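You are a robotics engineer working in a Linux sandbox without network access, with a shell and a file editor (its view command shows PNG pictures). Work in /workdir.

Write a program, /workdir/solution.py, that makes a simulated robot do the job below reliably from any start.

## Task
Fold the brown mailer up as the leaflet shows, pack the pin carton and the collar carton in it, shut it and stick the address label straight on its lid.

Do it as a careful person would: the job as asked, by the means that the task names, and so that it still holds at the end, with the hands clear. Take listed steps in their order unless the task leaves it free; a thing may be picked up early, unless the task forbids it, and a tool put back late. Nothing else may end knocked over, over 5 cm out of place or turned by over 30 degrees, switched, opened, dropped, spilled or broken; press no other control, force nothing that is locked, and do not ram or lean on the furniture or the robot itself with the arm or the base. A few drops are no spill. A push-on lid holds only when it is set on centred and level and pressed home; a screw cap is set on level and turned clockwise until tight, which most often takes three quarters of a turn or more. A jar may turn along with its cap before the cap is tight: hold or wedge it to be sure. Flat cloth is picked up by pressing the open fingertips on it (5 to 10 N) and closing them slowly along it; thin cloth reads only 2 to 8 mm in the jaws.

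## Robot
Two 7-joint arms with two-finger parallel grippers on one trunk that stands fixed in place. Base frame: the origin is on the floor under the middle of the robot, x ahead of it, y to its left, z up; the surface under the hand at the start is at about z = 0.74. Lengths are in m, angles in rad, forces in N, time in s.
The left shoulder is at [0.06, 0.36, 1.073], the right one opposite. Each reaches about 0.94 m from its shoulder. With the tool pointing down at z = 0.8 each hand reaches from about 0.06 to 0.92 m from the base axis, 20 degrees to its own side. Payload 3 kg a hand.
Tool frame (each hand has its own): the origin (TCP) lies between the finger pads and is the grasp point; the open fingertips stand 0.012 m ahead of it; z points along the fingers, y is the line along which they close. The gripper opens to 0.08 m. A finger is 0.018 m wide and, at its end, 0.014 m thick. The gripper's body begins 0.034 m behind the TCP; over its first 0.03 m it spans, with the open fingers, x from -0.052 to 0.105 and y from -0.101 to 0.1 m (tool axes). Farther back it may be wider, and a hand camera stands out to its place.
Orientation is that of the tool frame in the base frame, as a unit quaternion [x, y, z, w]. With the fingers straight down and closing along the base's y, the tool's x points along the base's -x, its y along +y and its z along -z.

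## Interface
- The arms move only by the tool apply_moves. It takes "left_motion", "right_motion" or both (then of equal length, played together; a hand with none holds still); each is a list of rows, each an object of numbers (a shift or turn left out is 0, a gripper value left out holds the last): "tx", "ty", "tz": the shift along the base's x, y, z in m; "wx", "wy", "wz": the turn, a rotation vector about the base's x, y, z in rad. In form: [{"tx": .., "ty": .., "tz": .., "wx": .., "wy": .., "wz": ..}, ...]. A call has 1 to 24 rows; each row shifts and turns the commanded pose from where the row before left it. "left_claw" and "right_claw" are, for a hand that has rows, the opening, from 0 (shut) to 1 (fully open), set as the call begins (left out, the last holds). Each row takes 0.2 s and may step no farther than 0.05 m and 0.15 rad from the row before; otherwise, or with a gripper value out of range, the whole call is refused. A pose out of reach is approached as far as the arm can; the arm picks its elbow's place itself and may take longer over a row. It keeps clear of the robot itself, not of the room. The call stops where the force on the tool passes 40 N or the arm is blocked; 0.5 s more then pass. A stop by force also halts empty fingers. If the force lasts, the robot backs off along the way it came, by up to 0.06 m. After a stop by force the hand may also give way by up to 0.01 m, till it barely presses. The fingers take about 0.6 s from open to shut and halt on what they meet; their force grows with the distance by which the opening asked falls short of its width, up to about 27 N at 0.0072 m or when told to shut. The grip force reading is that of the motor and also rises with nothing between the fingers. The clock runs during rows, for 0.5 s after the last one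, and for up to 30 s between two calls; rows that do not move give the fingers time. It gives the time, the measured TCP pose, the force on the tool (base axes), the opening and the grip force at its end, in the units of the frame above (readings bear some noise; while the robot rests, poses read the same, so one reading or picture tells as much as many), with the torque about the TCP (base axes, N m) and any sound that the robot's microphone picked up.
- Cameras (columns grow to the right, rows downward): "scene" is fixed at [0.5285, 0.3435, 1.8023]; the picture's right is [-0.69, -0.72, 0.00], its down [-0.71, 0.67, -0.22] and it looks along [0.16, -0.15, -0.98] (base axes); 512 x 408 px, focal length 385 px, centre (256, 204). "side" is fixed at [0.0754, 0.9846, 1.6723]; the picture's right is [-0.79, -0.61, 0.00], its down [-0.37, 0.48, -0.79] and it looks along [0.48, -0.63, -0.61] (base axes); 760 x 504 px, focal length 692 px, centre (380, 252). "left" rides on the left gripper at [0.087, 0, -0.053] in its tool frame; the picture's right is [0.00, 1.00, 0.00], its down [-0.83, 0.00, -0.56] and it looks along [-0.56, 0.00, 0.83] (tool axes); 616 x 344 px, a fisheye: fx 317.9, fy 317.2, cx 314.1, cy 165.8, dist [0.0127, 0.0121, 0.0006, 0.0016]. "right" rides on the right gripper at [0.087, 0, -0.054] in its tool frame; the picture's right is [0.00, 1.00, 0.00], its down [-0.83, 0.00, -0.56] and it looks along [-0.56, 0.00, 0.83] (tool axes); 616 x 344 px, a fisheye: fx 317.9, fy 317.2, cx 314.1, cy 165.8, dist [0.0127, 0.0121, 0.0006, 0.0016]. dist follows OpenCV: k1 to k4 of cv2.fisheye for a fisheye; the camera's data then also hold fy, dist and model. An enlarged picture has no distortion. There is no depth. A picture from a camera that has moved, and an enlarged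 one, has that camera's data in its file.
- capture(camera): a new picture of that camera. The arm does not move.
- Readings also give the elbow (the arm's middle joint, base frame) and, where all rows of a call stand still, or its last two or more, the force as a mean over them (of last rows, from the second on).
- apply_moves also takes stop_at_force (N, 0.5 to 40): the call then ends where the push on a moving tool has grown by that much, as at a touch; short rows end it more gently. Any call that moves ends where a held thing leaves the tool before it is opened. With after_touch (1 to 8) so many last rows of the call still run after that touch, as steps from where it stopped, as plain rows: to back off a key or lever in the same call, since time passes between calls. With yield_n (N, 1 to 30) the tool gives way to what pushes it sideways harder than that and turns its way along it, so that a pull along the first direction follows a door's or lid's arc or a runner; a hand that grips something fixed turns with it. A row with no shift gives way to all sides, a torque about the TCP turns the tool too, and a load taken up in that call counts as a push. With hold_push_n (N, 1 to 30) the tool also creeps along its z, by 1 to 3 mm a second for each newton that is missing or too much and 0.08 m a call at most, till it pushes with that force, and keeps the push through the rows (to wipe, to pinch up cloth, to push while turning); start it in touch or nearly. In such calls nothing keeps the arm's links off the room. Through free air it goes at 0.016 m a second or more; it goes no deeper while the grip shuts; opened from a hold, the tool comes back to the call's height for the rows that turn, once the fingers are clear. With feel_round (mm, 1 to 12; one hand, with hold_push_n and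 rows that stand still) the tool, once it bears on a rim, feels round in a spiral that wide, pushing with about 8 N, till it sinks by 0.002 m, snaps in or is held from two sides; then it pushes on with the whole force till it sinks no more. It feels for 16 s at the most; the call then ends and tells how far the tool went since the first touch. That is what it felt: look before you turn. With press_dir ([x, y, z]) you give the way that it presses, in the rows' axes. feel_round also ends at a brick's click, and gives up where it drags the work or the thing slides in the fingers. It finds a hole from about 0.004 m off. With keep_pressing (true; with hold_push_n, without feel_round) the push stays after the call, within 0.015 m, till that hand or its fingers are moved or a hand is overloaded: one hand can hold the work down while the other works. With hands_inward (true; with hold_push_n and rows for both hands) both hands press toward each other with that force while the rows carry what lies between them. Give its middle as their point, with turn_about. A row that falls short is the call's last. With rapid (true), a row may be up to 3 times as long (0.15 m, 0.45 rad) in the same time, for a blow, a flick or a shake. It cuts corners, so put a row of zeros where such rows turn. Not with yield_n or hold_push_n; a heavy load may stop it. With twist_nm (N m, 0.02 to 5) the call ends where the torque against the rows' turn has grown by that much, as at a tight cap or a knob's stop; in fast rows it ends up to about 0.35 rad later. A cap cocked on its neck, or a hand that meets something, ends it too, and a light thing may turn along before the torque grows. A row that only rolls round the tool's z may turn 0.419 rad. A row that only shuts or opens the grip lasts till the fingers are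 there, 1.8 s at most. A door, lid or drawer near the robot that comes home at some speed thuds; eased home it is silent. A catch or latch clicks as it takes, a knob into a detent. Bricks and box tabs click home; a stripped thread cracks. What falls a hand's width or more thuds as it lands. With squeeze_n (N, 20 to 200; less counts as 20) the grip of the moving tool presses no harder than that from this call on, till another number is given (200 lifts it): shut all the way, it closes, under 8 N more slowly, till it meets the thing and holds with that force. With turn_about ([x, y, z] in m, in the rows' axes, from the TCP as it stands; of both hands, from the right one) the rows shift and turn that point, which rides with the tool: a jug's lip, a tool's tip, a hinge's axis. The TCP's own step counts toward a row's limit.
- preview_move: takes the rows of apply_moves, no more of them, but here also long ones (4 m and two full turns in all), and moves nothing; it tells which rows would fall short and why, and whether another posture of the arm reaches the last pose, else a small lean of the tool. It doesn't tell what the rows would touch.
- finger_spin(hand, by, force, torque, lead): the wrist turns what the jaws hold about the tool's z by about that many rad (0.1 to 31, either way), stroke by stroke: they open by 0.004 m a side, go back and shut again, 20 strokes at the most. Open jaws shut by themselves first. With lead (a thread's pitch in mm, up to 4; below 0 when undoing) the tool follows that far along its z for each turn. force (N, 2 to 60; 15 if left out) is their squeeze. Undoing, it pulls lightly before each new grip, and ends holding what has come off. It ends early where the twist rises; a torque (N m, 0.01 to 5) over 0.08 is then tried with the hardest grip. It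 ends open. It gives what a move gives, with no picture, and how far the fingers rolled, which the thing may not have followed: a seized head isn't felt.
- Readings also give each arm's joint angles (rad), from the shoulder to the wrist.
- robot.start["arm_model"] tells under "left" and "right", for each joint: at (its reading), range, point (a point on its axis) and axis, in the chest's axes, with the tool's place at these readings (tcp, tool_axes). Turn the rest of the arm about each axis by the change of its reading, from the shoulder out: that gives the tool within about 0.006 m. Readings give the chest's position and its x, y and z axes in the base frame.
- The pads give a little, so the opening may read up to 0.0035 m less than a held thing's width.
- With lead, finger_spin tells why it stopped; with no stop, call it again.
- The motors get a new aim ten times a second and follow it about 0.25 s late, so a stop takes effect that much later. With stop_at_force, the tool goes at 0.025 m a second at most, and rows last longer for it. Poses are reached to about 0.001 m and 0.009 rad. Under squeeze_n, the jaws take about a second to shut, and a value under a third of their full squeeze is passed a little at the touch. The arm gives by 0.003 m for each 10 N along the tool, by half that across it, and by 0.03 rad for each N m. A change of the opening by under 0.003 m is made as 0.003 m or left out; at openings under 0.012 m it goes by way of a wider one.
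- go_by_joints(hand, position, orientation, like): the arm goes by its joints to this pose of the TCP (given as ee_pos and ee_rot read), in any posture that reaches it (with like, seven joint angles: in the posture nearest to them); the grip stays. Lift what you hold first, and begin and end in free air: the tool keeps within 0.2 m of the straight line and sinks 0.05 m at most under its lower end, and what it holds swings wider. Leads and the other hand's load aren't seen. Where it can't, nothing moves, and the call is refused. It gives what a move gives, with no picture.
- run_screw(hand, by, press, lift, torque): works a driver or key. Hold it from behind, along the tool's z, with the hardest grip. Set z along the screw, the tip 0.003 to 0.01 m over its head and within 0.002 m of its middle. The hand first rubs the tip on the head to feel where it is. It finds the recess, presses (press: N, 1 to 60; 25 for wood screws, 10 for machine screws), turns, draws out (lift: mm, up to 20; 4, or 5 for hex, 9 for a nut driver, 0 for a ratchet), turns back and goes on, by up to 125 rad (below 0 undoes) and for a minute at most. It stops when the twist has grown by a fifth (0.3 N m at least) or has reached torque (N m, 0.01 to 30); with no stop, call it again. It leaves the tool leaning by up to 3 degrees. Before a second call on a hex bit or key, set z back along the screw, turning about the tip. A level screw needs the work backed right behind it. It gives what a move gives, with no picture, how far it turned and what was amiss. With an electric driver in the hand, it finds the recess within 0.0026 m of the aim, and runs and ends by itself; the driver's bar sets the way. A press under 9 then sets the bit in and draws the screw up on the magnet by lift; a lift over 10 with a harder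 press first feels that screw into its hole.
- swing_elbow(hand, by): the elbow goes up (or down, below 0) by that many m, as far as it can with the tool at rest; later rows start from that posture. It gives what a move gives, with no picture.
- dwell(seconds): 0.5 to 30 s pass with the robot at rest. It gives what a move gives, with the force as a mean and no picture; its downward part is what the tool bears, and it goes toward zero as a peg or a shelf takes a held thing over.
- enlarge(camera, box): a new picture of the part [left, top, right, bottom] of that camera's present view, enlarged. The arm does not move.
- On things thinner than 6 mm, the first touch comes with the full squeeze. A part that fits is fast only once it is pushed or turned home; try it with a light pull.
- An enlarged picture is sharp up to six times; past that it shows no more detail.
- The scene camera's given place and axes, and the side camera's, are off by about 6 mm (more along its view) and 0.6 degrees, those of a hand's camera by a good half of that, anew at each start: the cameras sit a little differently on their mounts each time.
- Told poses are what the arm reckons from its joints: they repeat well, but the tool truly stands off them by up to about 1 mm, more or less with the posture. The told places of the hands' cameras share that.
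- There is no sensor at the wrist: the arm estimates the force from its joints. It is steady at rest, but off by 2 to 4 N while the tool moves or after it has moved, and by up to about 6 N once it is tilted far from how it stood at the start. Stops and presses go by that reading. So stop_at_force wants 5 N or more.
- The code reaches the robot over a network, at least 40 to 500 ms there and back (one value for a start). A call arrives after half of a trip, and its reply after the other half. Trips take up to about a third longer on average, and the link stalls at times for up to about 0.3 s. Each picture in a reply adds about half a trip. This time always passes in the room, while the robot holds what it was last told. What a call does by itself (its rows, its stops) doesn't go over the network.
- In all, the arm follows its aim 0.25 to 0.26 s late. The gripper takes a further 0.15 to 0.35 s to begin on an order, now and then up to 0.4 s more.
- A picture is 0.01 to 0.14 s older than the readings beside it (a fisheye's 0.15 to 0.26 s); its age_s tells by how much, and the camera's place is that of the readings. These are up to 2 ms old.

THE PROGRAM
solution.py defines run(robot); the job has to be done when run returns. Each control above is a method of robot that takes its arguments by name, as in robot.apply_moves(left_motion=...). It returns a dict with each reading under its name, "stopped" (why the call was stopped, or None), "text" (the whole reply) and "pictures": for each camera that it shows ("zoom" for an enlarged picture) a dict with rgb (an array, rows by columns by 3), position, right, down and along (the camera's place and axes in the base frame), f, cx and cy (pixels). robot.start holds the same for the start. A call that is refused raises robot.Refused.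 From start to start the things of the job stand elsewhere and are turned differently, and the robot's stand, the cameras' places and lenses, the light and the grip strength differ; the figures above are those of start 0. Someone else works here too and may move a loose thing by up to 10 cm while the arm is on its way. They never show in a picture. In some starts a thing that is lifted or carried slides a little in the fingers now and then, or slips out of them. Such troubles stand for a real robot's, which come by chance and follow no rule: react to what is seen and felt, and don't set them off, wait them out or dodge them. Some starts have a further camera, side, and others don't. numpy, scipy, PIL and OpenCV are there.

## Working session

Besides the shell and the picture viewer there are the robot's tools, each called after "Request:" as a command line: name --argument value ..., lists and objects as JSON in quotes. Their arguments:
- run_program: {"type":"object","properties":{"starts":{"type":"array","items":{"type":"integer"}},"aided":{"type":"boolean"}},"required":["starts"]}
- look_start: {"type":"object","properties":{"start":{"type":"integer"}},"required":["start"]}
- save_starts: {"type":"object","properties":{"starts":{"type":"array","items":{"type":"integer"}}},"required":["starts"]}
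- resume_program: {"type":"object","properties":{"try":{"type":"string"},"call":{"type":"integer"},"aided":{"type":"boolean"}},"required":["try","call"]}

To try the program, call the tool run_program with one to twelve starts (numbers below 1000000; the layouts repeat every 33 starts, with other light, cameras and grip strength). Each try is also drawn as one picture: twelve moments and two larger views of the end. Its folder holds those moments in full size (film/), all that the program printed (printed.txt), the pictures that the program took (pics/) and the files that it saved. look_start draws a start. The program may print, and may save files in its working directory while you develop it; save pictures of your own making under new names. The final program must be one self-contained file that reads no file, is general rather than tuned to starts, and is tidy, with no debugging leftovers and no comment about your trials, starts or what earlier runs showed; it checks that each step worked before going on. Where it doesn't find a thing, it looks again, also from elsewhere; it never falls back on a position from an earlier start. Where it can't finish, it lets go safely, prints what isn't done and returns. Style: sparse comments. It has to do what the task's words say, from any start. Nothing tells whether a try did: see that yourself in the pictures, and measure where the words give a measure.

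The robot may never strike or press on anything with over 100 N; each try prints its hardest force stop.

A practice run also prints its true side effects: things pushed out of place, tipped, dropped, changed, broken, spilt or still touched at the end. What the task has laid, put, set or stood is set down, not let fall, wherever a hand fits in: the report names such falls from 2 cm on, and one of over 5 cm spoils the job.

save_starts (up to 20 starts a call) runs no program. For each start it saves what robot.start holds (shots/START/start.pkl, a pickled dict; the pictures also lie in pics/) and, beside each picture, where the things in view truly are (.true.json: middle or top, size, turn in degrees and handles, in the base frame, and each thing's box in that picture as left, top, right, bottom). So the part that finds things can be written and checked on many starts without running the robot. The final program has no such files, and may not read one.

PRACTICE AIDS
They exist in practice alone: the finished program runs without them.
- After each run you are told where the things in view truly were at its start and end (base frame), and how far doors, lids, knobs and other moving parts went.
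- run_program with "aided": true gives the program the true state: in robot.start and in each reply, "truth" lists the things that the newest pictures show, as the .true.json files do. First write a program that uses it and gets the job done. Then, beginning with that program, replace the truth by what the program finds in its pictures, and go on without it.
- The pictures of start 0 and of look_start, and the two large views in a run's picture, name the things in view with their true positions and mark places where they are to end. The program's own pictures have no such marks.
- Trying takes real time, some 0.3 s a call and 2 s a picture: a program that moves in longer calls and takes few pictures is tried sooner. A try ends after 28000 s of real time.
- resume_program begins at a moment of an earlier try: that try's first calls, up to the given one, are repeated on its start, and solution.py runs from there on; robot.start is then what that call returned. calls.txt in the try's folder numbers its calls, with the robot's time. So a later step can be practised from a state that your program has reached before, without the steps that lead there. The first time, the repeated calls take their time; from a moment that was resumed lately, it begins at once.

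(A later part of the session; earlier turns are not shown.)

```bash
cd /workdir; cat src/c_sight.py; cat src/d_plan.py; cat src/dbg.py
```

```text
CAMERAS = ("scene",) + HANDS
MAP_STEP = 3
MAP_CORNER = np.array([230, -620])
MAP = MAP_CORNER + MAP_STEP * np.stack(np.mgrid[:310, :530], -1)


def cells(points):
    """The map's (rows, columns) under these points."""
    index = np.round((np.asarray(points)[..., :2] - MAP_CORNER) / MAP_STEP).astype(int)
    return tuple(np.moveaxis(np.clip(index, 0, np.array(MAP.shape[:2]) - 1), -1, 0))


def grown(mask, by):
    size = 2 * round(abs(by)) + 1
    change = cv2.dilate if by > 0 else cv2.erode
    return change(mask.astype(np.uint8), cv2.getStructuringElement(cv2.MORPH_ELLIPSE, (size, size))) > 0


def filled(loops, shape):
    mask = np.zeros(shape, np.uint8)
    for loop in loops:
        cv2.fillPoly(mask, [np.round(np.clip(loop, -9000, 9000) * 16).astype(np.int32)], 1, shift=4)
    return mask > 0


def on_map(pieces):
    hulls = [cv2.convexHull(piece[:, :2].astype(np.float32))[:, 0] for piece in pieces]
    return filled([(hull - MAP_CORNER)[:, ::-1] / MAP_STEP for hull in hulls], MAP.shape[:2])


def sample(image, pixels, beyond=0):
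    return cv2.remap(image.astype(np.float32), pixels.astype(np.float32), None, cv2.INTER_LINEAR,
                     borderMode=cv2.BORDER_CONSTANT, borderValue=beyond)


class View:
    """A picture, sorted by colour, and its camera. `mount` is that camera's error, as a shift and a turn."""

    def __init__(self, picture, mount):
        self.mount = mount
        self.position = 1000 * np.array(picture["position"])
        self.axes = np.array([picture[k] for k in ("right", "down", "along")])
        self.focal = np.array([picture["f"], picture.get("fy", picture["f"])])
        self.centre = np.array([picture["cx"], picture["cy"]]) - 0.5
        self.fisheye = picture["dist"] if picture.get("model") == "fisheye" else None
        self.shape = picture["rgb"].shape[:2]
        r, g, b = cv2.split(cv2.GaussianBlur(picture["rgb"].astype(np.float32), (0, 0), 0.8))
        red, yellow = (r - g) / (r + g + b + 30), (g - b) / (r + g + b + 30)
        table = (red < -0.1) & (yellow > 0.02)
        table = table if table.any() else ~table
        yellow -= 0.8 * np.clip(np.median(yellow[table]) - 0.07, -0.03, 0.03)
        self.green = (red < -0.06) & (yellow > 0.01)
        self.brown = (red > 0.012) & (yellow > 0.056)
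        self.blue = (red < -0.04) & (yellow < -0.02)
        self.dark = ~self.green & (g < 1.1 * np.median(g[table]))
        bright = (b > min(1.6 * np.median(b[table]), 190)) & ~self.green
        loops = cv2.findContours(bright.astype(np.uint8), cv2.RETR_EXTERNAL, cv2.CHAIN_APPROX_SIMPLE)[0]
        self.white = filled([loop[:, 0] for loop in loops], self.shape)
        ground = self.green | self.brown
        # For each kind of thing: a value that rises across its edge, its own pixels and those around it.
        self.kinds = {"card": (2 * g - r - b, self.brown, self.green),
                      "carton": (abs(r - g) + g - b, ~ground, ground),
                      "label": (-b, self.white, ~self.white)}

    def rays(self, points):
        turn = cv2.Rodrigues(np.radians(self.mount[3:]))[0]
        return ((points - self.position) @ self.axes.T - self.mount[:3]) @ turn

    def project(self, points):
        rays = self.rays(points)
        if self.fisheye is None:
            return rays[..., :2] / np.maximum(rays[..., 2:], 1) * self.focal + self.centre
        off = np.linalg.norm(rays[..., :2], axis=-1, keepdims=True) + 1e-9
        angle = np.minimum(np.arctan2(off, rays[..., 2:]), 1.5)
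        angle = angle * np.polyval([*self.fisheye[::-1], 1], angle ** 2)
        return rays[..., :2] / off * angle * self.focal + self.centre

    def mapped(self, image, z=TABLE_Z, beyond=0):
        return sample(image, self.project(np.dstack([MAP, np.full(MAP.shape[:2], z)])), beyond)

    def cast(self, pieces, z):
        """The pieces as this camera sees them against a level plane."""
        return [self.position + (p - self.position) * (z - self.position[2]) / (p[:, 2:] - self.position[2])
                for p in pieces]

    def outline(self, pieces, step=5):
        """Points along each convex piece's outline, as weights of the corners, and the mask of the whole."""
        corners, first, loops = np.vstack(pieces), 0, []
        unit = np.eye(len(corners))
        for piece in pieces:
            rays = self.rays(piece)
            if rays[:, 2].min() > 10:
                hull = first + cv2.convexHull((rays[:, :2] / rays[:, 2:]).astype(np.float32), returnPoints=False)[:, 0]
                loops.append([(unit[i] + (unit[j] - unit[i]) * t, unit[j] - unit[i])
                              for i, j in zip(hull, np.roll(hull, -1))
                              for t in np.linspace(0, 1, 1 + int(np.linalg.norm(corners[j] - corners[i]) / step + 0.9))[:-1]])
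            first += len(piece)
        mask = filled([self.project(np.array([w for w, _ in loop]) @ corners) for loop in loops if loop], self.shape)
        pairs = [(w, way) for loop in loops for w, way in loop if w.max() < 1]
        return np.array(pairs).reshape(-1, 2, len(corners)), mask

    def edges(self, pieces, kind, reach):
        """Where the thing's edges are seen within reach of its outline: weights, pixels and normals (mm a pixel)."""
        pairs, mask = self.outline(pieces)
        if not len(pairs):
            return pairs[:, 0], np.zeros((0, 2)), np.zeros((0, 2))
        points, ways = np.moveaxis(pairs @ np.vstack(pieces), 1, 0)
        pixels = self.project(points)
        normals = (self.project(points + 0.01 * ways) - pixels)[:, ::-1] * [1, -1]
        normals /= np.linalg.norm(normals, axis=1, keepdims=True) + 1e-12
        scale = np.linalg.norm(points - self.position, axis=1, keepdims=True) / self.focal[0]
        offsets = np.linspace(-1, 1, 49) * np.maximum(reach / scale, 2)

        def along(image, further):
            return sample(image, pixels[:, None] + (offsets + further)[..., None] * normals[:, None])

        rising, own, around = self.kinds[kind]
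        gap = np.maximum(2.5, 3 / scale)
        strength = (along(rising, 1) - along(rising, -1)) * (along(own, -gap) > 0.5) * (along(around, gap) > 0.5)
        best = strength.argmax(1)
        keep = (strength.max(1) > 6) & (best % 48 > 0) & (along(mask, 1.5 + gap / 2)[:, 24:].max(1) < 0.5)
        found = pixels + offsets[np.arange(len(best)), best][:, None] * normals
        return pairs[keep, 0], found[keep], (normals * scale)[keep]

    def misfit(self, pieces):
        """The area, in mm2, of card that lies outside the mailer's model and of table that shows inside it."""
        mask = self.outline(pieces)[1]
        scale = np.linalg.norm(pieces[0].mean(0) - self.position) / self.focal[0]
        parts = cv2.connectedComponents(self.brown.astype(np.uint8))[1]
        card = np.isin(parts, parts[mask & self.brown])
        wrong = (card & ~grown(mask, 1 + 4 / scale)) | (self.green & grown(mask, -1 - 4 / scale))
        return grown(grown(wrong, -2 / scale), 2 / scale).sum() * scale ** 2


def fit(views, kind, shape, guess, spread, reaches=(14, 8, 4, 3)):
    """Lays the outline of shape(values) on the edges seen. Gives the values and the length that agrees."""
    values = np.array(guess, float)
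    for reach in reaches:
        edges = [view.edges(shape(values), kind, reach) for view in views]

        def errors(trial):
            corners = np.vstack(shape(trial))
            return np.concatenate([((view.project(weights @ corners) - found) * normals).sum(1)
                                   for view, (weights, found, normals) in zip(views, edges)]
                                  + [(trial - guess) / spread])

        values = least_squares(errors, values, loss="cauchy", f_scale=reach / 4, x_scale=spread, max_nfev=12).x
    return values, 5 * (np.abs(errors(values)[:-len(values)]) < 1.5).sum()


def search(view, z, yaws, stencil, place, radius, own, around, allowed=1):
    """The best (score, x, y, yaw) within radius of a place; stencil(frame) gives the thing's mask and its rim's."""
    best = (0, *place, 0)
    allowed = allowed * (np.linalg.norm(MAP - place, axis=2) < radius)
    layers = view.mapped(own, z), view.mapped(around, z)
    for yaw in yaws:
        masks = stencil(Frame(*place, TABLE_Z, yaw))
        left, top, width, height = cv2.boundingRect((masks[0] | masks[1]).astype(np.uint8))
        row, column = np.clip(np.subtract(cells(place), (top, left)), 0, (height - 1, width - 1)).tolist()
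        score = allowed
        for layer, mask in zip(layers, masks):
            kernel = mask[top:top + height, left:left + width].astype(np.float32)
            score = score * cv2.filter2D(layer, -1, kernel / max(kernel.sum(), 1), anchor=(column, row),
                                         borderType=cv2.BORDER_CONSTANT)
        cell = np.unravel_index(score.argmax(), score.shape)
        best = max(best, (score[cell], *(place + MAP[cell] - MAP[top + row, left + column]), yaw))
    return best


def frame_at(values, z=TABLE_Z):
    return Frame(values[0], values[1], z, values[2])


def spot_mailer(view, folds, near=None):
    """(score, x, y, yaw), roughly."""
    def stencil(frame):
        inside = on_map(view.cast(mailer_pieces(frame, folds), TABLE_Z))
        return inside, grown(inside, 8) & ~inside

    if near is None:
        return search(view, TABLE_Z, range(-180, 180, 4), stencil, np.array([650, 50]), 500, view.brown, ~view.brown)
    yaws = near.yaw + np.arange(-36, 37, 4)
    return search(view, TABLE_Z, yaws, stencil, near.origin[:2], 160, view.brown, ~view.brown)


def measure_mailer(views, folds, near):
    """The mailer's frame and fold angles, from rough ones, and the area that they leave unexplained."""
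    _, *place = max(spot_mailer(view, folds, near) for view in views)
    names = list(folds)

    def shape(values):
        return mailer_pieces(frame_at(values), dict(zip(names, values[3:])))

    spread = [50, 50, 20] + [1 if name[0] in ("outer", "top") else 4 for name in names]
    values, length = fit(views, "card", shape, place + list(folds.values()), np.array(spread), (24, 14, 8, 4, 3))
    misfit = np.mean([view.misfit(shape(values)) for view in views])
    return frame_at(values), dict(zip(names, values[3:])), misfit if length > 300 else math.inf


def spot_carton(view, name, near=None, radius=160):
    """The carton's frame, or None."""
    def stencil(frame):
        inside = on_map(view.cast(carton_pieces(name, frame), z))
        return inside, grown(inside, 6) & ~grown(inside, 3)

    z = TABLE_Z + 10
    ground = view.green | view.brown
    blue = cv2.blur(view.mapped(view.blue, z), (21, 21)) > 0.03
    place, radius = (np.array([650, 400]), 600) if near is None else (near.origin[:2], radius)
    score, *values = search(view, z, range(0, 180, 10), stencil, place, radius, ~ground, ground,
                            blue == (name == "collar carton"))
    if score > 0.75:
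        values, length = fit([view], "carton", lambda v: carton_pieces(name, frame_at(v)), values,
                             np.array([20, 20, 20]), (10, 6, 3))
        if length > 110:
            return frame_at(values)
    return None


def carton_in_hand(view, name, pose):
    """How far the carton has slid towards the camera and downwards, and its tilt; None if it isn't seen."""
    length, width, height = CARTONS[name]

    def shape(values):
        corners = block(length, width, 22 - height, 22) + [values[0] - 12, 0, values[1]]
        return [pose[0] + (pose[1] * rot("y", values[2])).apply(corners)]

    fits = [fit([view], "carton", shape, guess, np.array([10, 4, 15]), (10, 6, 3, 2))
            for guess in ((0, 0, 0), (-12, 0, 0), (12, 0, 0))]
    values, agreed = max(fits, key=lambda f: f[1])
    note(f"in hand {values} {agreed}")
    return values if agreed > 40 else None


def carton_inside(view, name, box, x):
    length, width, height = CARTONS[name]
    top = view.outline([box.point(block(width - 16, length - 30, height + 2, height + 3) + [x, 0, 0])])[1]
    note(f"inside {(~view.green & ~view.brown)[top].mean():.2f}")
    return (~view.green & ~view.brown)[top].mean() > 0.6


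def spot_label(view, near=None):
    """The frame of the label on its feeder, with y from the free end to the feeder, or None."""
    def stencil(frame):
        inside = on_map([frame.point(block(*LABEL, 0, 0))])
        return inside, on_map([frame.point(block(*FEEDER[:2], 0, 0) + [0, LABEL_TO_FEEDER, 0])]) & ~grown(inside, 1)

    z = TABLE_Z + FEEDER[2]
    place, radius = (np.array([650, -200]), 420) if near is None else (near.origin[:2], 160)
    score, *values = search(view, z, range(-180, 180, 8), stencil, place, radius, view.white, view.dark)
    if score > 0.65:
        values, length = fit([view], "label", lambda v: [frame_at(v, z).point(block(*LABEL, 0, 0))], values,
                             np.array([20, 20, 20]), (8, 5, 3))
        if length > 110:
            return frame_at(values, z)
    return None


def label_in_hand(views, pinch, depth, pitch):
    """(x, y, yaw) by which the label is off in a pinch at this frame, this far from its middle; None if unseen."""
    def shape(values):
        corners = block(*LABEL, 0, 0) + [values[0], values[1] + depth, 0]
        return [pinch.point((rot("x", -values[3]) * rot("z", values[2])).apply(corners))]

    values, agreed = fit(views, "label", shape, (0, 0, 0, pitch + 4), np.array([5, 3, 8, 4]), (14, 8, 5, 3))
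    note(f"label in hand {values} {agreed}")
    return values[:3] if agreed > 120 else None


def label_on_lid(views, box):
    """The label's (x, y, yaw) on the shut mailer, or None."""
    def shape(values):
        return [box.point(frame_at(values, HEIGHT).point(block(*LABEL, 0, 0)))]

    values, agreed = fit(views, "label", shape, (LABEL_X, 0, 0), np.array([20, 20, 20]), (20, 10, 5, 3))
    return values if agreed > 200 else None


class Eyes:
    def __init__(self, robot):
        self.robot = robot
        self.mounts = np.zeros((len(CAMERAS), 6))
        self.scene = self.view("scene")

    def view(self, camera):
        return View(self.robot.capture(camera=camera)["pictures"][camera], self.mounts[CAMERAS.index(camera)])

    def close_up(self, point, radius):
        """The scene camera's picture, enlarged about this point."""
        height, width = self.scene.shape
        half = radius * self.scene.focal[0] / np.linalg.norm(point - self.scene.position)
        middle = np.clip(self.scene.project(point), 20, (width - 20, height - 20))
        box = np.clip(np.r_[middle - half, middle + half], 0, (width, height) * 2)
        picture = self.robot.enlarge(camera="scene", box=box.astype(int).tolist())["pictures"]["zoom"]
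        return View(picture, self.scene.mount)

    def calibrate(self, views, blank):
        """Takes the cameras' errors from their views of the flat blank, and gives its frame."""
        def shape(values):
            self.mounts[:] = values[3:].reshape(-1, 6)
            return mailer_pieces(frame_at(values), {})

        guess = np.r_[blank.origin[:2], blank.yaw, np.zeros(self.mounts.size)]
        spread = np.r_[50, 50, 20, [6, 6, 10, 0.6, 0.6, 0.6], [3, 3, 3, 0.35, 0.35, 0.35] * 2]
        values, length = fit(views, "card", shape, guess, spread, (24, 14, 8, 4, 3))
        return frame_at(values) if length > 1500 else None


def rectangle(x0, x1, y0, y1):
    return np.array([(x0, y0, 0), (x1, y0, 0), (x1, y1, 0), (x0, y1, 0)], float)


def rim(pieces, step=15):
    """Points along the outlines of these pieces, seen from above."""
    points = []
    for piece in pieces:
        hull = cv2.convexHull(piece[:, :2].astype(np.float32))[:, 0]
        for a, b in zip(hull, np.roll(hull, -1, 0)):
            points += list(np.linspace(a, b, 2 + int(np.linalg.norm(b - a) / step))[:-1])
    return np.array(points) @ [1, 1j]


def placed(points, places):
    """Points (as complex numbers) of a frame at each of these (x, y, yaw)."""
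    places = np.asarray(places, float)
    return (places[..., :2] @ [1, 1j])[..., None] + np.exp(1j * np.radians(places[..., 2:])) * points


def place_of(frame):
    return np.r_[frame.origin[:2], frame.yaw]


FLAT_BLANK = mailer_pieces(WORLD, {})
HAND_RIM = rim([rectangle(-32, 32, -100, 100), rectangle(-52, 105, -20, 20)])

# What the mailer and the hands take up while the long walls are raised, and after that.
FIRST_ROOM = rim(FLAT_BLANK + [rectangle(-105, 105, -255, 0)])
SECOND_ROOM = rim([rectangle(-285, 285, -165, 140), rectangle(-316, 316, -80, 65), rectangle(-360, 360, -78, -42)])


class Table:
    """The table's front edge, and how far each spot is from the things that have to stay where they are."""

    def __init__(self, views, loose, fixed):
        green = np.max([view.mapped(view.green) for view in views], 0) > 0.5
        parts, sizes = cv2.connectedComponentsWithStats(grown(green, -2).astype(np.uint8))[1:3]
        top = grown(parts == 1 + sizes[1:, cv2.CC_STAT_AREA].argmax(), 2)
        self.edge = np.percentile(MAP[top.argmax(0), 0, 0][top.any(0)], 25)
        taken = ~top & ~grown(on_map(loose), 5) & (MAP[..., 0] > self.edge + 20)
        taken = (grown(grown(taken, -4), 4) | on_map(fixed)).astype(np.uint8)
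        self.room = MAP_STEP * (cv2.distanceTransform(1 - taken, cv2.DIST_L2, 5)
                                - cv2.distanceTransform(taken, cv2.DIST_L2, 5))

    def clearance(self, points, places):
        spots = placed(points, places)
        return self.room[cells(np.stack([spots.real, spots.imag], -1))].min(-1)

    def work_place(self, room, yaw, xs, y):
        """The frame, as near as may be to the first of xs and to y, at which this much room is free."""
        places = np.array([(x, side, yaw) for x in xs for side in np.arange(-60, 330, 10)])
        cost = (np.hypot(places[:, 0] - xs[0], places[:, 1] - y)
                + np.maximum(20 - self.clearance(room, places), 0) ** 2)
        return frame_at(places[cost.argmin()])

    def free_spot(self, beyond, others):
        """A place for a carton, to the left of this y and clear of the other cartons."""
        places = np.array([(x, y, 180) for x in self.edge + np.arange(75, 320, 15) for y in beyond + np.arange(0, 150, 25)])
        near = np.min([np.linalg.norm(places[:, :2] - other.origin[:2], axis=1) for other in others], 0)
        cost = (np.hypot(places[:, 0] - 480, 2 * (places[:, 1] - beyond)) + np.maximum(130 - near, 0) ** 2
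                + np.maximum(20 - self.clearance(rim([rectangle(-50, 50, -60, 60)]), places), 0) ** 2)
        return frame_at(places[cost.argmin()])

    def route(self, pieces, pivot, start, goal):
        """Places along a way from start to goal: over to a roomy spot, round about the pivot, and on."""
        def line(a, b):
            length = np.linalg.norm((np.subtract(b, a)) * [1, 1, 3])
            return np.linspace(a, b, 2 + int(length / 12))[1:]

        points, first, last = rim(pieces) - 1j * pivot, start.point([0, pivot, 0])[:2], goal.point([0, pivot, 0])[:2]
        spots = [first, last] + [(x, y) for x in self.edge + np.arange(130, 300, 20) for y in range(-100, 400, 25)]
        turn = wrap(goal.yaw - start.yaw)
        ways = [np.vstack([[(*first, start.yaw)], line((*first, start.yaw), (*spot, start.yaw)),
                           line((*spot, start.yaw), (*spot, yaw)), line((*spot, yaw), (*last, yaw))])
                for spot in spots if spot[0] > self.edge + 75
                for yaw in {start.yaw + turn, start.yaw + turn - 360 * np.sign(turn) * (abs(turn) > 120)}]
        way = min(ways, key=lambda w: len(w) + (np.maximum(20 - self.clearance(points, w), 0) ** 2).sum() / 40)
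        origins = placed(np.array([-1j * pivot]), way)[:, 0]
        return np.c_[origins.real, origins.imag, way[:, 2]]


# ---- dev only
from PIL import Image
import pickle, time, traceback
TRUTH = {}
VERB = 1
SPY = []
np.set_printoptions(precision=1, suppress=True, linewidth=200)
class Spy:
    def __init__(s, robot):
        s._r = robot; s.start = robot.start; s.Refused = robot.Refused; s.n = 0; s.t = 0; s.pics = []; s._take(robot.start)
    def _take(s, r):
        s.t = r.get('time', s.t)
        for t in r.get('truth', []): TRUTH[t['name'].replace('brown mailer ', '')] = dict(t, n=s.n)
    def __getattr__(s, k):
        f = getattr(s._r, k)
        def g(**kw):
            try: r = f(**kw)
            except s.Refused as e:
                s.n += 1; note(f'  REFUSED {k} {kw.get("hand")} {np.round(kw.get("position", 0), 2).tolist()} {str(e)[:120]}'); raise
            s.n += 1; s._take(r)
            if k in ('capture', 'enlarge'): s.pics.append((s.n, kw['camera'], next(iter(r['pictures'].values()))))
            who = [x.name for x in traceback.extract_stack()[-6:-1] if x.name not in ('move', 'go', 'g', 'step', '<lambda>')][-1:]
            if r.get('stopped') and 'stop_at_force' not in kw: note(f'  STOPPED {who} ' + r['stopped'][:110])
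            if k in ('apply_moves', 'go_by_joints'):
                for l in r['text'].split('\n'):
                    if l.strip() and not l.startswith(('time', 'left_', 'right_', 'chest', 'left joints', 'right joints', 'stopped', 'stops so far')): note(f'  > {who} ' + l[:170], 1 if k == 'apply_moves' else 3)
            return r
        return g
def dbg_wrap(robot):
    SPY.append(Spy(robot)); return SPY[0]
def note(text, level=1):
    if level <= VERB: print(f'[{SPY[0].n}]', text)
def tframe(name):
    t = TRUTH[name]; return Frame(t['centre'][0] * 1000, t['centre'][1] * 1000, 740, t['yaw'])
def terr(name, F, sym=360):
    if name not in TRUTH: return place_of(F).round(0)
    T = tframe(name); return np.r_[(F.origin - T.origin)[:2], wrap((F.yaw - T.yaw) * 360 / sym) * sym / 360]
def tfolds():
    ab = lambda n: ''.join(w[0] for w in n.split()) if n != 'lid' else 'lid'
    return ' '.join(f"{ab(n)}={t['now']:.0f}" for n, t in sorted(TRUTH.items()) if 'now' in t and abs(t['now']) > 2.5)
LOOKS = []
def dbg_look(job, results):
    b = min(results, key=lambda r: r[2])
    LOOKS.append(dict(n=SPY[0].n, pics=SPY[0].pics[-3:], near=place_of(job.box), states=[r[3] for r in results], truth={k: dict(v) for k, v in TRUTH.items()}, mounts=job.eyes.mounts.copy(), result=(place_of(b[0]), b[1], b[3])))
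    note(f"  look t={SPY[0].t:.0f} at {place_of(b[0]).round(0)} err {terr('brown mailer', b[0])} misfit {[round(min(r[2], 99999)) for r in results]} {tfolds()}")
def dbg_survey(job):
    note(f"survey t={SPY[0].t:.0f} blank {place_of(job.box).round(0)} err {terr('brown mailer', job.box)} cartons {[terr(n, f, 180) for n, f in job.cartons.items()]} edge {job.table.edge} places {[place_of(p)[:2] for p in job.places]} room {job.table.clearance(FIRST_ROOM, place_of(job.places[0])):.0f} {job.table.clearance(SECOND_ROOM, place_of(job.places[1])):.0f}".replace('array', ''))
    cv2.imwrite('room.png', np.clip(128 + job.table.room, 0, 255).astype(np.uint8)[::-1, ::-1])
    pickle.dump(dict(table=job.table.__dict__, box=place_of(job.box), places=[place_of(p) for p in job.places], mounts=job.eyes.mounts, cartons={n: place_of(f) for n, f in job.cartons.items()}), open('survey.pkl', 'wb'))
def dbg_end(job):
    if 'address label' in TRUTH and job.box is not None:
        job.eyes.view('scene'); M = tframe('brown mailer')
        for n in ('address label',) + tuple(CARTONS):
            if n in TRUTH: t = TRUTH[n]; note(f"end {n} {M.local(np.array(t['centre']) * 1000).round(0)} yaw {wrap(t['yaw'] - M.yaw)} tilt {t['tilt']}")
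        note(tfolds())
    note(f'end t={SPY[0].t:.0f}')
    pickle.dump(LOOKS, open('looks.pkl', 'wb'))
    print('.\n' * 2 + ' ' * 3000)
def rep(A, M, tag=''):
    R = M.rot.inv(); f = lambda v: '[' + ' '.join(f'{x:.0f}' for x in v) + ']'
    hs = [f"{h[0].upper()} e{f(R.apply(A.pose(h)[0] - A.aim[h][0]))} F{f(R.apply(A.force(h)))} w{A.width(h):.0f}" for h in HANDS]
    m = TRUTH['brown mailer']; c = M.local(np.array(m['centre']) * 1000)
    note(f"{tag} {' '.join(hs)} M {f(c)} {wrap(m['yaw'] - M.yaw):.0f} t{m['tilt']} {tfolds()}")
def snap(A, cam, name):
    p = A.robot.capture(camera=cam)['pictures'][cam]; Image.fromarray(p['rgb']).save(name + '.png'); return p
CAMS = {}
def zoom(A, cam, pt, half, name):
    if cam not in CAMS: CAMS[cam] = A.robot.capture(camera=cam)['pictures'][cam]
    p = CAMS[cam]; d = np.asarray(pt) / 1000 - p['position']; z = d @ p['along']
    u = p['cx'] + p['f'] * (d @ p['right']) / z; v = p['cy'] + p['f'] * (d @ p['down']) / z; h = half / 1000 * p['f'] / z
    H, W = p['rgb'].shape[:2]
    r = A.robot.enlarge(camera=cam, box=[int(max(0, u - h)), int(max(0, v - h * H / W)), int(min(W, u + h)), int(min(H, v + h * H / W))])
    Image.fromarray(r['pictures']['zoom']['rgb']).save(name + '.png')
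def done(): print('.\n' * 2 + ' ' * 3000)
def joints(A, tag=''):
    print(tag, *[h[0].upper() + ' ' + ' '.join(f'{v:.2f}' for v in A.last[h + '_joint angles']) for h in HANDS])
```

```bash
cd /workdir; cat src/e_steps.py
```

```text
SIDE_HAND = {1: "right", -1: "left"}
CAGE_REACH = 785

# Inner corners of the blank: x, y and the way out of them. Two opposite ones hold it on all sides.
NOOK_PAIRS = [((s * 133, 53.5, s, 1), (-s * 133, -53.5, -s, -1)) for s in (1, -1)] + [
    ((s * 72.7, 209, s, 1), (-s * 133, -53.5, -s, -1)) for s in (1, -1)]


def in_nook(nook, place, camera, gap):
    """Where the shut fingers stand in a nook of the blank."""
    x, y, out_x, out_y = nook
    along, across = abs(cos(camera - place[2])), abs(sin(camera - place[2]))
    return frame_at(place).point([x + out_x * (9 * along + 14 * across + gap),
                                  y + out_y * (9 * across + 14 * along + gap), 0])


def best_cage(arms, table, way):
    """The nooks for each hand and the hands' bearing that take the blank farthest, and that part of the way."""
    options = []
    for pair in NOOK_PAIRS:
        for nooks in (dict(zip(HANDS, pair)), dict(zip(HANDS, pair[::-1]))):
            for camera in (180, 150, 210, 120, 240):
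                tips = {hand: np.array([in_nook(nooks[hand], place, camera, 4)[:2] for place in way]) for hand in HANDS}
                spare = [(tips["left"] - tips["right"])[:, 1] / 4]
                for hand, xy in tips.items():
                    spare.append(CAGE_REACH - np.linalg.norm(xy - 1000 * arms.chains[hand].points[0][:2], axis=1))
                    spare.append(table.clearance(HAND_RIM, np.c_[xy, np.full(len(xy), camera)]))
                spare = np.minimum.accumulate(np.min(spare, 0))
                count = int((spare > 0).sum())
                if count > 1 and min(tips[hand][0, 0] for hand in HANDS) > table.edge + 5:
                    options.append((count + min(spare[count - 1], 50) / 10 - abs(camera - 180) / 30, count, nooks, camera))
    if not options:
        raise Failed("the hands find no hold on the blank")
    _, count, nooks, camera = max(options, key=lambda option: option[0])
    return nooks, camera, way[:count]


def slide_blank(arms, nooks, camera, way, unmoved):
    def pose(hand, place, gap, z):
        return WORLD.pose(np.r_[in_nook(nooks[hand], place, camera, gap)[:2], z], hand_rot(camera))

    for hand in HANDS:
        arms.ready(hand, [pose(hand, way[0], 6, TABLE_Z + 80)] + [pose(hand, p, 2, TABLE_Z) for p in way[::4]])
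        arms.go(hand, pose(hand, way[0], 6, TABLE_Z + 80), jaws=0, rest=1)
    unmoved()
    level = {}
    for hand in HANDS:
        arms.go(hand, pose(hand, way[0], 6, TABLE_Z + 8), speed=100, rest=1)
        arms.touch_down(hand, 14, TABLE_Z)
        level[hand] = arms.at(hand)[2] + 1.3
        arms.go(hand, pose(hand, way[0], 6, level[hand]))
    unmoved()
    arms.move({hand: pose(hand, way[0], 1.5, level[hand]) for hand in HANDS}, speed=20)
    if arms.move({hand: [pose(hand, place, 1.5, level[hand]) for place in way] for hand in HANDS},
                 speed=25, stop_at_force=10):
        arms.move({hand: pose(hand, way[-1], 5, level[hand] + 1) for hand in HANDS}, speed=20)
    arms.move({hand: arms.shifted(hand, [0, 0, 100]) for hand in HANDS}, speed=100)


def hold_down(arms, hand, pose_at, force, opening, unmoved):
    """Presses the blank to the table; pose_at(z) is the hand's pose at that height."""
    arms.ready(hand, [pose_at(130), pose_at(3)])
    arms.go(hand, pose_at(130), jaws=opening, rest=1)
    unmoved()
    arms.go(hand, pose_at(9), rest=1)
    arms.touch_down(hand, 12, TABLE_Z + 3)
    unmoved()
    arms.press(hand, force)


def lift_edge(arms, hand, hinge, end, pose_at):
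    """Raises a flat panel by friction on its cut edge, then gets the fingertips under it.

    pose_at(out, z, lean) is the pose with the fingertips' edge that far out from the box's middle.
    """
    def on_arc(beyond, a):
        r = end - hinge + beyond
        return pose_at(hinge + r * cos(a), level + r * sin(a), 0)

    def under(a, lean, depth, overlap):
        r = end - hinge - overlap
        return pose_at(hinge + r * cos(a) - depth * sin(lean), 1.5 + r * sin(a) - depth * cos(lean), lean)

    arms.go(hand, pose_at(end + 6, 7, 0), speed=100, rest=1)
    arms.touch_down(hand, 13, TABLE_Z)
    level = arms.at(hand)[2] - TABLE_Z + 0.3
    arms.go(hand, [on_arc(3, 0), on_arc(-6.5, 0)], speed=10, rest=1)
    arms.go(hand, [on_arc(-6.5, a) for a in range(7, 43, 7)], speed=15, rest=3)
    arms.go(hand, [on_arc(19, 42), pose_at(end + 9, 25, 15), under(12, 15, 9, -7)], speed=50)
    arms.go(hand, [under(12, 15, 9, 4.5), under(20, 25, 10, 4.5), under(30, 30, 12, 3.5), under(38, 30, 15, 2.5)],
            speed=20)


def overfold(arms, hand, behind, first, peak):
    """Card springs back, so a wall is pushed far past upright and held there."""
    arms.go(hand, [behind(a) for a in range(first, 141, 10)], speed=40)
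    arms.go(hand, [behind(a) for a in np.linspace(144, peak, 4)], speed=15)
    arms.wait(4)
    arms.go(hand, [behind(a) for a in range(150, 69, -10)], speed=40)


def fold_front(arms, box, unmoved):
    def pose_at(out, z, lean):
        return box.pose([0, -out, z], hand_rot(-90, lean), TIP_AHEAD)

    def behind(a):
        lean = np.interp(a, [30, 60, 90, 150], [30, 45, 50, 35])
        return pose_at(HALF_Y + 50 * cos(a) + 1.5 * sin(a), 1.5 + 50 * sin(a) - 1.5 * cos(a), lean)

    hold_down(arms, "left", lambda z: box.pose([0, 44, z], hand_rot(90, 30), TIP_BEHIND), 25, 60, unmoved)
    arms.ready("right", [pose_at(125, 100, 0), pose_at(125, 0, 0), behind(40), behind(90), behind(156)])
    arms.go("right", pose_at(125, 100, 0), jaws=48)
    lift_edge(arms, "right", HALF_Y, FRONT_Y, pose_at)
    overfold(arms, "right", behind, 40, 156)
    arms.go("right", [pose_at(100, 60, 40), pose_at(110, 130, 0)])
    arms.rise("left", 100)


def fold_back(arms, box, unmoved):
    """The tuck and the lid are lifted first; the fingers then pass under them to the back wall."""
    def pose_at(out, z, lean):
        return box.pose([0, out, z], hand_rot(90, lean), TIP_AHEAD)

    def behind(a):
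        lean = np.interp(a, [90, 150], [50, 35])
        return pose_at(HALF_Y + 52 * cos(a) + 1.5 * sin(a), 1.5 + 52 * sin(a) - 1.5 * cos(a), lean)

    swing = [pose_at(HALF_Y + r * cos(a), r * sin(a), lean)
             for a, r, lean in ((14, 194, 35), (30, 186, 40), (45, 187, 45), (58, 192, 45), (70, 198, 45), (82, 203, 45))]
    round_under = [pose_at(*p) for p in ((150, 185, 45), (215, 160, 45), (250, 110, 45), (240, 35, 42), (185, 34, 42),
                                         (120, 38, 44), (95, 44, 46), (72, 50, 49))]
    hold_down(arms, "right", lambda z: box.pose([-156, 0, z], hand_rot(180, 30), TIP_BEHIND), 30, 70, unmoved)
    arms.ready("left", [pose_at(280, 100, 0), pose_at(280, 0, 0)] + swing + round_under + [behind(156)])
    arms.go("left", pose_at(280, 100, 0), jaws=40)
    lift_edge(arms, "left", TUCK_Y, END_Y, pose_at)
    arms.go("left", swing, speed=60)
    arms.wait(3)
    arms.go("left", round_under, speed=60)
    overfold(arms, "left", behind, 80, 153)
    arms.go("left", [pose_at(170, 70, 45), pose_at(200, 150, 0)])
    arms.rise("right", 100)


def wall_pinch(box, s, z, lean):
    return box.pose([s * 52, -HALF_Y - 1, z], hand_rot(90 - 90 * s, lean))


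def pinch_wall(arms, hand, over, pose, thickness, unmoved, then=()):
    arms.ready(hand, [over, pose, *then])
    arms.go(hand, over, jaws=38, rest=1)
    if not arms.move({hand: pose}, speed=25, rest=1, stop_at_force=9):
        raise Mishap("the fingers met the wall's top")
    unmoved()
    if not thickness - 3 < arms.pinch(hand) < thickness + 4:
        raise Mishap("the fingers missed the wall")


def hold_front(arms, box, s, unmoved, lean=35, then=()):
    """Takes the front wall from its end on side s."""
    pinch_wall(arms, SIDE_HAND[s], wall_pinch(box, s, 130, lean), wall_pinch(box, s, 48, lean), 4, unmoved, then)


def leave_wall(arms, hand, away=(0, 0, 60)):
    arms.open(hand, 34)
    arms.go(hand, arms.shifted(hand, away))


def drag_box(arms, box, way, unmoved):
    path = [wall_pinch(frame_at(place), -1, 48.5, 0) for place in way]
    hold_front(arms, box, -1, unmoved, 0, path[::4])
    arms.go("left", path, speed=60, spin=25, rest=2)
    leave_wall(arms, "left")


def start_back_ear(arms, box, s):
    """Pushes the back ear out from under the lid's wing, where an upright hand can't get at it."""
    def pose(out, y, z=28):
        return box.pose([s * out, y, z], hand_rot(90 - 90 * s, 40, 90 - 105 * s), TIP_AHEAD)

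    hand = SIDE_HAND[s]
    arms.ready(hand, [pose(190, 36, 130), pose(114, 36), pose(104, -6)])
    arms.go(hand, pose(190, 36, 130), jaws=80)
    arms.go(hand, [pose(150, 36), pose(114, 36)], speed=80)
    arms.go(hand, pose(114, 20), speed=30)
    arms.go(hand, [pose(112, 8), pose(104, -8), pose(98, -12)], speed=30, jaws=40)
    arms.wait(3)
    arms.go(hand, [pose(112, 5), pose(150, 5), pose(190, 0, 130)], speed=80)


def fold_ear(arms, box, s, end):
    """end is 1 for the back ear and -1 for the front ear."""
    def behind(a):
        lean = np.interp(a, [25, 60, 90], [28, 22, 16]) if end > 0 else 0
        off = 1.5 + 7 * abs(sin(a)) + 9 * abs(cos(a))
        tip = [s * (EAR_X + 37 * cos(a) + off * sin(a)), end * (HALF_Y + 1 - 37 * sin(a) + off * cos(a)), 28 + 4 * end]
        return box.pose(tip, hand_rot(-90, lean), (0, s * 47, 12))

    def beside(a, out, y, z):
        p, q = behind(a)
        return p + box.rot.apply([s * out, y, z]), q

    hand = SIDE_HAND[s]
    first, peak = (25, 155) if end > 0 else (-35, 147)
    arms.ready(hand, [beside(first, 30, -20, 100)] + [behind(a) for a in (first, 60, 100, peak)])
    arms.go(hand, beside(first, 30, -20, 100), jaws=80)
    arms.go(hand, [beside(first, 25 * (end > 0), 0, 0), behind(first)], speed=80)
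    arms.go(hand, [behind(a) for a in np.linspace(first, peak, 14)], speed=40)
    arms.wait(4)
    arms.go(hand, [behind(a) for a in range(peak - 15, 59, -15)], speed=50)
    arms.go(hand, beside(60, 30, -20 * (end > 0), 110))


def fold_ears(arms, box, s, unmoved):
    hold_front(arms, box, -s, unmoved)
    start_back_ear(arms, box, s)
    fold_ear(arms, box, s, 1)
    fold_ear(arms, box, s, -1)
    leave_wall(arms, SIDE_HAND[-s])


def raise_side(arms, box, s, unmoved):
    def pose_at(out, z, lean):
        return box.pose([s * out, -60, z], hand_rot(90 - 90 * s, lean), TIP_AHEAD)

    def behind(a):
        return pose_at(HALF_X + 116 * cos(a), 1.5 + 116 * sin(a), np.interp(a, [20, 50], [33, 45]))

    hand, holder = SIDE_HAND[s], SIDE_HAND[-s]
    hold_front(arms, box, -s, unmoved)
    arms.press(holder, 20)
    arms.ready(hand, [pose_at(230, 100, 0), pose_at(230, 5, 0), pose_at(205, 25, 30), behind(60), behind(105)])
    arms.go(hand, pose_at(230, 100, 0), jaws=64)
    lift_edge(arms, hand, INNER_X - 2, END_X, pose_at)
    arms.go(hand, [behind(a) for a in np.linspace(20, 104, 9)], speed=60)
    arms.wait(3)
    arms.go(hand, [behind(a) for a in (90, 75, 60, 45)] + [pose_at(215, 110, 40)], speed=70)
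    leave_wall(arms, holder)


def square_back(arms, box, s):
    """Draws the back wall upright by the tuck, so that its ear lies fully inside the side wall."""
    def pose(y, z):
        return box.pose([s * 50, y, z], hand_rot(90 - 90 * s, 22))

    hand = SIDE_HAND[s]
    arms.ready(hand, [pose(68, 250), pose(-8, 195)])
    arms.go(hand, [pose(68, 250), pose(68, 195)], jaws=80, speed=100)
    arms.go(hand, pose(-8, 195), speed=60, rest=3)
    arms.go(hand, pose(45, 195), speed=25)
    arms.go(hand, pose(45, 260))


def astride(box, s, inner, z, opening):
    """The jaws across side wall s, with the inner pad this far from the box's middle."""
    return box.pose([s * (inner + opening / 2), -8, z], hand_rot(-90))


def roll_side(arms, box, s, lean_back, unmoved):
    """Rolls the upright side over the ears and down into the box."""
    def behind(a):
        return astride(box, s, 85 - 36 * sin(a) + np.interp(a, [70, 90], [15.5, 0]), 68 + 36 * cos(a), 80)

    hand, holder = SIDE_HAND[s], SIDE_HAND[-s]
    hold_front(arms, box, -s, unmoved)
    arms.press(holder, 20)
    if lean_back:
        square_back(arms, box, s)
    arms.ready(hand, [astride(box, s, 200, 200, 80), behind(90), astride(box, s, 80, 24, 10)])
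    arms.go(hand, [astride(box, s, 200, 200, 80), astride(box, s, 200, 95, 80)], jaws=80)
    arms.go(hand, [astride(box, s, 150, 104, 80), behind(0)], speed=50)
    arms.go(hand, [behind(a) for a in range(15, 91, 15)], speed=30)
    leave_wall(arms, holder, box.rot.apply([-s * 80, 0, 100]))
    for inner, z, opening in ((50, 66, 52), (52, 45, 52), (56, 30, 40), (68, 24, 24)):
        arms.go(hand, astride(box, s, inner, z, opening), speed=25, jaws=opening)
    seat_tab(arms, box, s)


def seat_tab(arms, box, s):
    """Squeezes the two layers together and pushes the inner one down until its tab clicks into the slot."""
    hand, clicks = SIDE_HAND[s], arms.clicks
    arms.go(hand, astride(box, s, 72, 27, 19), speed=25, jaws=19, rest=1)
    for _ in range(3):
        arms.go(hand, astride(box, s, 77.8, 27, 14), speed=20, jaws=14, rest=3)
        arms.go(hand, astride(box, s, 80, 27, 10), speed=20, jaws=0, rest=7, squeeze_n=20)
        for z in (17, 12, 8, 4):
            arms.move({hand: astride(box, s, 80, z, 10)}, speed=10, rest=2)
            if arms.clicks > clicks or arms.force(hand)[2] > 30:
                break
        if arms.clicks > clicks:
            break
    arms.go(hand, astride(box, s, 65, 14, 40), speed=20, jaws=40, rest=2)
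    arms.go(hand, astride(box, s, 65, 130, 40))


def fold_wing(arms, box, s, unmoved):
    def radius(a):
        return np.interp(a, [90, 150], [36, 30])

    def behind(a, opening, r=None):
        r = r or radius(a)
        y = HALF_Y + 1 - r * sin(a) + 1.5 * cos(a) + np.interp(a, [70, 110], [14, 0]) + opening / 2
        return box.pose([s * (WING_X + r * cos(a) + 5.5 * sin(a)), y, 112], hand_rot(90 - 90 * s, 65))

    hand, holder = SIDE_HAND[s], SIDE_HAND[-s]
    pinch_wall(arms, holder, box.pose([-s * 84.8, -45, 110], hand_rot(-90, 20)),
               box.pose([-s * 84.8, -30, 48], hand_rot(-90, 20)), 9, unmoved)
    arms.press(holder, 15)
    p, q = behind(-15, 70, 100)
    over = p + [0, 0, 60], q
    arms.ready(hand, [over, behind(-15, 70), behind(90, 70), behind(160, 20)])
    arms.go(hand, over, jaws=70)
    arms.go(hand, behind(-25, 70), speed=100)
    arms.go(hand, [behind(a, 70) for a in range(-10, 111, 15)], speed=40)
    for a in (125, 140, 150, 160):
        opening = radius(a) * sin(a) + (13 if a < 145 else 5)
        arms.go(hand, behind(a, opening), speed=30, jaws=opening, rest=2)
    arms.wait(4)
    arms.go(hand, behind(130, 45), speed=30, jaws=45)
    arms.go(hand, [behind(a, 70) for a in (110, 85, 70)], speed=50, jaws=70)
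    arms.go(hand, arms.shifted(hand, box.rot.apply([s * 80, 0, 60])))
    leave_wall(arms, holder, box.rot.apply([0, -20, 60]))


def ridge(lid):
    """(y, z) of the crease between the lid and the tuck."""
    return np.array([HALF_Y + 0.5 - (TUCK_Y - LID_Y) * sin(lid), HEIGHT + (TUCK_Y - LID_Y) * cos(lid)])


def over_lid(box, y, z):
    return box.pose([0, y, z], hand_rot(180))


def fold_tuck(arms, box, unmoved):
    """The palm bears on the tuck's edge, so the lid stays upright."""
    def palm_on_edge(tuck, above=0):
        lid = np.interp(tuck, [17, 85], [0, 5])
        y, z = ridge(lid) + (END_Y - TUCK_Y - 2) * np.array([-sin(lid + tuck), cos(lid + tuck)])
        return over_lid(box, y + 26, z + 1.5 * sin(lid + tuck) - 46 + above)

    arms.ready("left", [palm_on_edge(17, 70), palm_on_edge(85)])
    arms.go("left", palm_on_edge(17, 70), jaws=80, rest=1)
    unmoved()
    arms.go("left", palm_on_edge(17, 10), speed=100, rest=1)
    arms.go("left", [palm_on_edge(a) for a in np.linspace(17, 85, 12)], speed=25)
    arms.wait(4)
    arms.go("left", [palm_on_edge(a) for a in (70, 55, 40)], speed=50)
    arms.rise("left", 60)


def shut_lid(arms, box, unmoved):
    """The fingers straddle the ridge: one swings the lid down, the other keeps the tuck bent past the front wall."""
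    def roof(lid, opening):
        front = 66 - lid
        depth = (opening - 1.5 / cos(front) - 1.5 / cos(lid)) / (sin(front) / cos(front) + sin(lid) / cos(lid))
        y, z = ridge(lid)
        return over_lid(box, y + (depth * sin(lid) + 1.5) / cos(lid) - opening / 2, z - depth)

    y, z = ridge(0) - [6, 0]
    arms.ready("left", [over_lid(box, y, z + 60), roof(30, 38), over_lid(box, -42, 58)])
    arms.go("left", over_lid(box, y, z + 60), jaws=42, rest=2)
    unmoved()
    arms.go("left", over_lid(box, y, z - 7), speed=30)
    for low, high, opening in ((3, 30, 38), (34, 42, 44), (45, 50, 52), (53, 74, 60)):
        arms.go("left", [roof(a, opening) for a in np.linspace(low, high, 6)], speed=30, jaws=opening)
    for y, z, opening in ((-30, 76, 60), (-36, 72, 44), (-42, 68, 32), (-42, 58, 32)):
        arms.go("left", over_lid(box, y, z), speed=15, rest=1, jaws=opening)
    arms.wait(5)
    arms.go("left", over_lid(box, -42, 90), speed=20)


def carton_grip(carton, z, lean=0, along=12):
    """The jaws across the carton, with the camera over its +x end."""
    return carton.pose([along, 0, z], hand_rot(0, lean))


def hold_on(arms, carton):
    """The carton's frame, turned to suit the left hand, and the least lean with which that hand reaches it."""
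    for lean in (0, 14, -14, 26, -26, -38):
        for yaw in sorted((carton.yaw, carton.yaw + 180), key=lambda yaw: -cos(yaw - 130)):
            frame = Frame(*carton.origin, 105 + wrap(yaw - 105))
            if arms.reaches("left", [carton_grip(frame, 90, lean, 30), carton_grip(frame, 10, lean)]):
                return frame, lean
    raise Failed("a carton is out of reach")


def carry_path(start, goal, lean):
    count = 2 + int(abs(goal.yaw - start.yaw) / 30)
    return [carton_grip(frame_at(place), 42, lean) for place in np.linspace(place_of(start), place_of(goal), count)]


def fetch_carton(arms, name, carton, goal, look):
    """Takes the carton by its top half and carries it, low over the table, to the goal. Gives the hand's lean."""
    carton, lean = hold_on(arms, carton)
    over = carton_grip(carton, 90, lean, 30)
    arms.ready("left", [over, carton_grip(carton, 10, lean)] + carry_path(carton, goal, lean))
    arms.go("left", over, jaws=80, rest=2)
    seen = look(carton)
    if seen is None or np.linalg.norm(seen.origin - carton.origin) > 30:
        raise Mishap(f"the {name} isn't where it was")
    carton = Frame(*seen.origin, carton.yaw + wrap(2 * (seen.yaw - carton.yaw)) / 2)
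    arms.go("left", carton_grip(carton, 40, lean), speed=100)
    if not arms.move({"left": carton_grip(carton, 10, lean)}, speed=25, rest=1, stop_at_force=9):
        raise Mishap(f"the fingers met the {name}'s top")
    if abs(arms.pinch("left") - CARTONS[name][1]) > 5:
        raise Mishap(f"the fingers missed the {name}")
    arms.laden.add("left")
    arms.go("left", carry_path(carton, goal, lean), speed=120)
    return lean


def set_down(arms, name, pose):
    arms.move({"left": pose}, speed=25, rest=1, stop_at_force=9)
    if abs(arms.width("left") - CARTONS[name][1]) > 5:
        raise Mishap(f"the {name} slipped out")
    arms.open("left", CARTONS[name][1] + 10)
    arms.rise("left", 60)


def park_carton(arms, name, carton, spot, look):
    lean = fetch_carton(arms, name, carton, spot, look)
    set_down(arms, name, carton_grip(spot, 10, lean))


def pack_carton(arms, name, carton, box, x, look, in_hand):
    """The carton goes in across the box, as deep as the palm lets it."""
    def pose(x, y, z):
        return box.pose([x, y, z], hand_rot(-90))

    beside = Frame(*box.point([-230, -8, 0]), 180 + wrap(box.yaw + 90))
    fetch_carton(arms, name, carton, beside, look)
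    way = [pose(-200, -20, 42), pose(-200, -20, 92), pose(x, -17, 92)]
    arms.go("left", way, speed=120, rest=2)
    slid = in_hand()
    if slid is None or not -15 < slid[0] < 6 or abs(slid[2]) > 10:
        arms.go("left", way[::-1] + [carton_grip(beside, 42)], speed=120)
        set_down(arms, name, carton_grip(beside, 10))
        raise Mishap(f"the {name} slid in the fingers")
    y = slid[0] - 11.5
    arms.go("left", [pose(x, y, 85), pose(x, y, 76)], speed=50)
    set_down(arms, name, pose(x, y, 22))
    arms.go("left", pose(x, -45, 110))


def label_pitch(skew):
    return 30 + abs(skew) / 7


def label_depth(skew):
    """How far the fingertips stay from the label's middle, where its glue begins."""
    return 24 + 9 * abs(sin(skew))


def label_path(frame, skew, flip, steps):
    """Poses of the hand lying down, jaws over and under the label; a step is (y, back along the fingers, z)."""
    q = rot("x", -label_pitch(skew)) * rot("z", skew) * hand_rot(180 * flip, 90, -90)
    return [frame.pose([back * sin(skew), y - label_depth(skew) - back * cos(skew), z], q) for y, back, z in steps]


def taking_path(label, skew, flip):
    return label_path(label, skew, flip, ((0, 50, 130), (0, 32, 15), (0, 26, 2), (0, 0, 1), (3, 0, 22), (-6, 0, 70),
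                                          (-30, 0, 130)))


def laying_path(lid, skew, flip):
    return label_path(lid, skew, flip, ((-16, 0, 180), (11, 0, 45), (11, 0, 34), (6.5, 0, 24), (3.5, 0, 15),
                                        (8, 0, 24), (8, 22, 28), (8, 47, 36), (8, 70, 70)))


def on_lid(box, x=0, y=0, yaw=0):
    return Frame(*box.point([LABEL_X + x, y, 63]), box.yaw + yaw)


def label_grip(arms, label, box):
    """(skew, flip): the straightest hold with which the right arm can both take the label and lay it."""
    for skew in (0, 15, -15, 30, -30, 42, -42):
        for flip in (0, 1):
            paths = taking_path(label, skew, flip), laying_path(on_lid(box), skew, flip)
            if all(arms.chains["right"].postures(path, (0, -2, 2)) for path in paths):
                return skew, flip
    raise Failed("the right arm finds no hold on the label")


def take_label(arms, label, grip, look):
    path = taking_path(label, *grip)
    arms.ready("right", path, level=True)
    arms.go("right", path[1:3], speed=100, jaws=30, rest=2)
    seen = look()
    note(f"label again {seen and place_of(seen) - place_of(label)}")
    if seen is not None and np.linalg.norm(seen.origin - label.origin) > 8:
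        raise Mishap("the label isn't where it was")
    arms.go("right", path[3], speed=40, rest=1)
    arms.pinch("right")
    arms.laden.add("right")
    arms.go("right", path[4:], speed=25)


def stick_label(arms, box, grip, in_hand):
    """The right hand lays the label's far end on the lid; the left holds that end, then presses all of it down."""
    def dab(y, z, lean=0, x=0):
        return on_lid(box).pose([x, y, z + 0.7 + 0.045 * y], hand_rot(90, lean), TIP_BEHIND if lean else TIP)

    arms.go("right", laying_path(on_lid(box), *grip)[:2], speed=100, rest=3)
    depth = label_depth(grip[0])
    off = in_hand(Frame(*arms.at("right"), box.yaw), depth, label_pitch(grip[0]))
    if off is None:
        raise Failed("the label isn't in the fingers")
    path = laying_path(on_lid(box, -off[0], -off[1], -off[2]), *grip)
    arms.go("right", path[1:5], speed=15, rest=2)
    aside = dab(50, 60, 25, -150)
    arms.ready("left", [aside, dab(33, 0, 25)])
    arms.go("left", [aside, dab(50, 40, 25), dab(33, 5, 25)], speed=100, jaws=16)
    arms.move({"left": dab(33, -6, 25)}, speed=10, stop_at_force=6)
    arms.press("left", 10)
    arms.laden.discard("right")
    arms.go("right", path[5], speed=20, jaws=16, rest=2)
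    arms.go("right", path[6:], speed=20)
    arms.go("right", arms.shifted("right", box.rot.apply([150, -20, 60])))
    arms.rise("left", 20)
    arms.move({"right": arms.shifted("right", [0, -80, 120])})
    for y in (29, 14, -1, -16, -30):
        arms.go("left", [dab(y, 12), dab(y, 3)], speed=60)
        arms.go("left", dab(y, -5), speed=15, rest=3)
        arms.go("left", dab(y, 12), speed=60)
```

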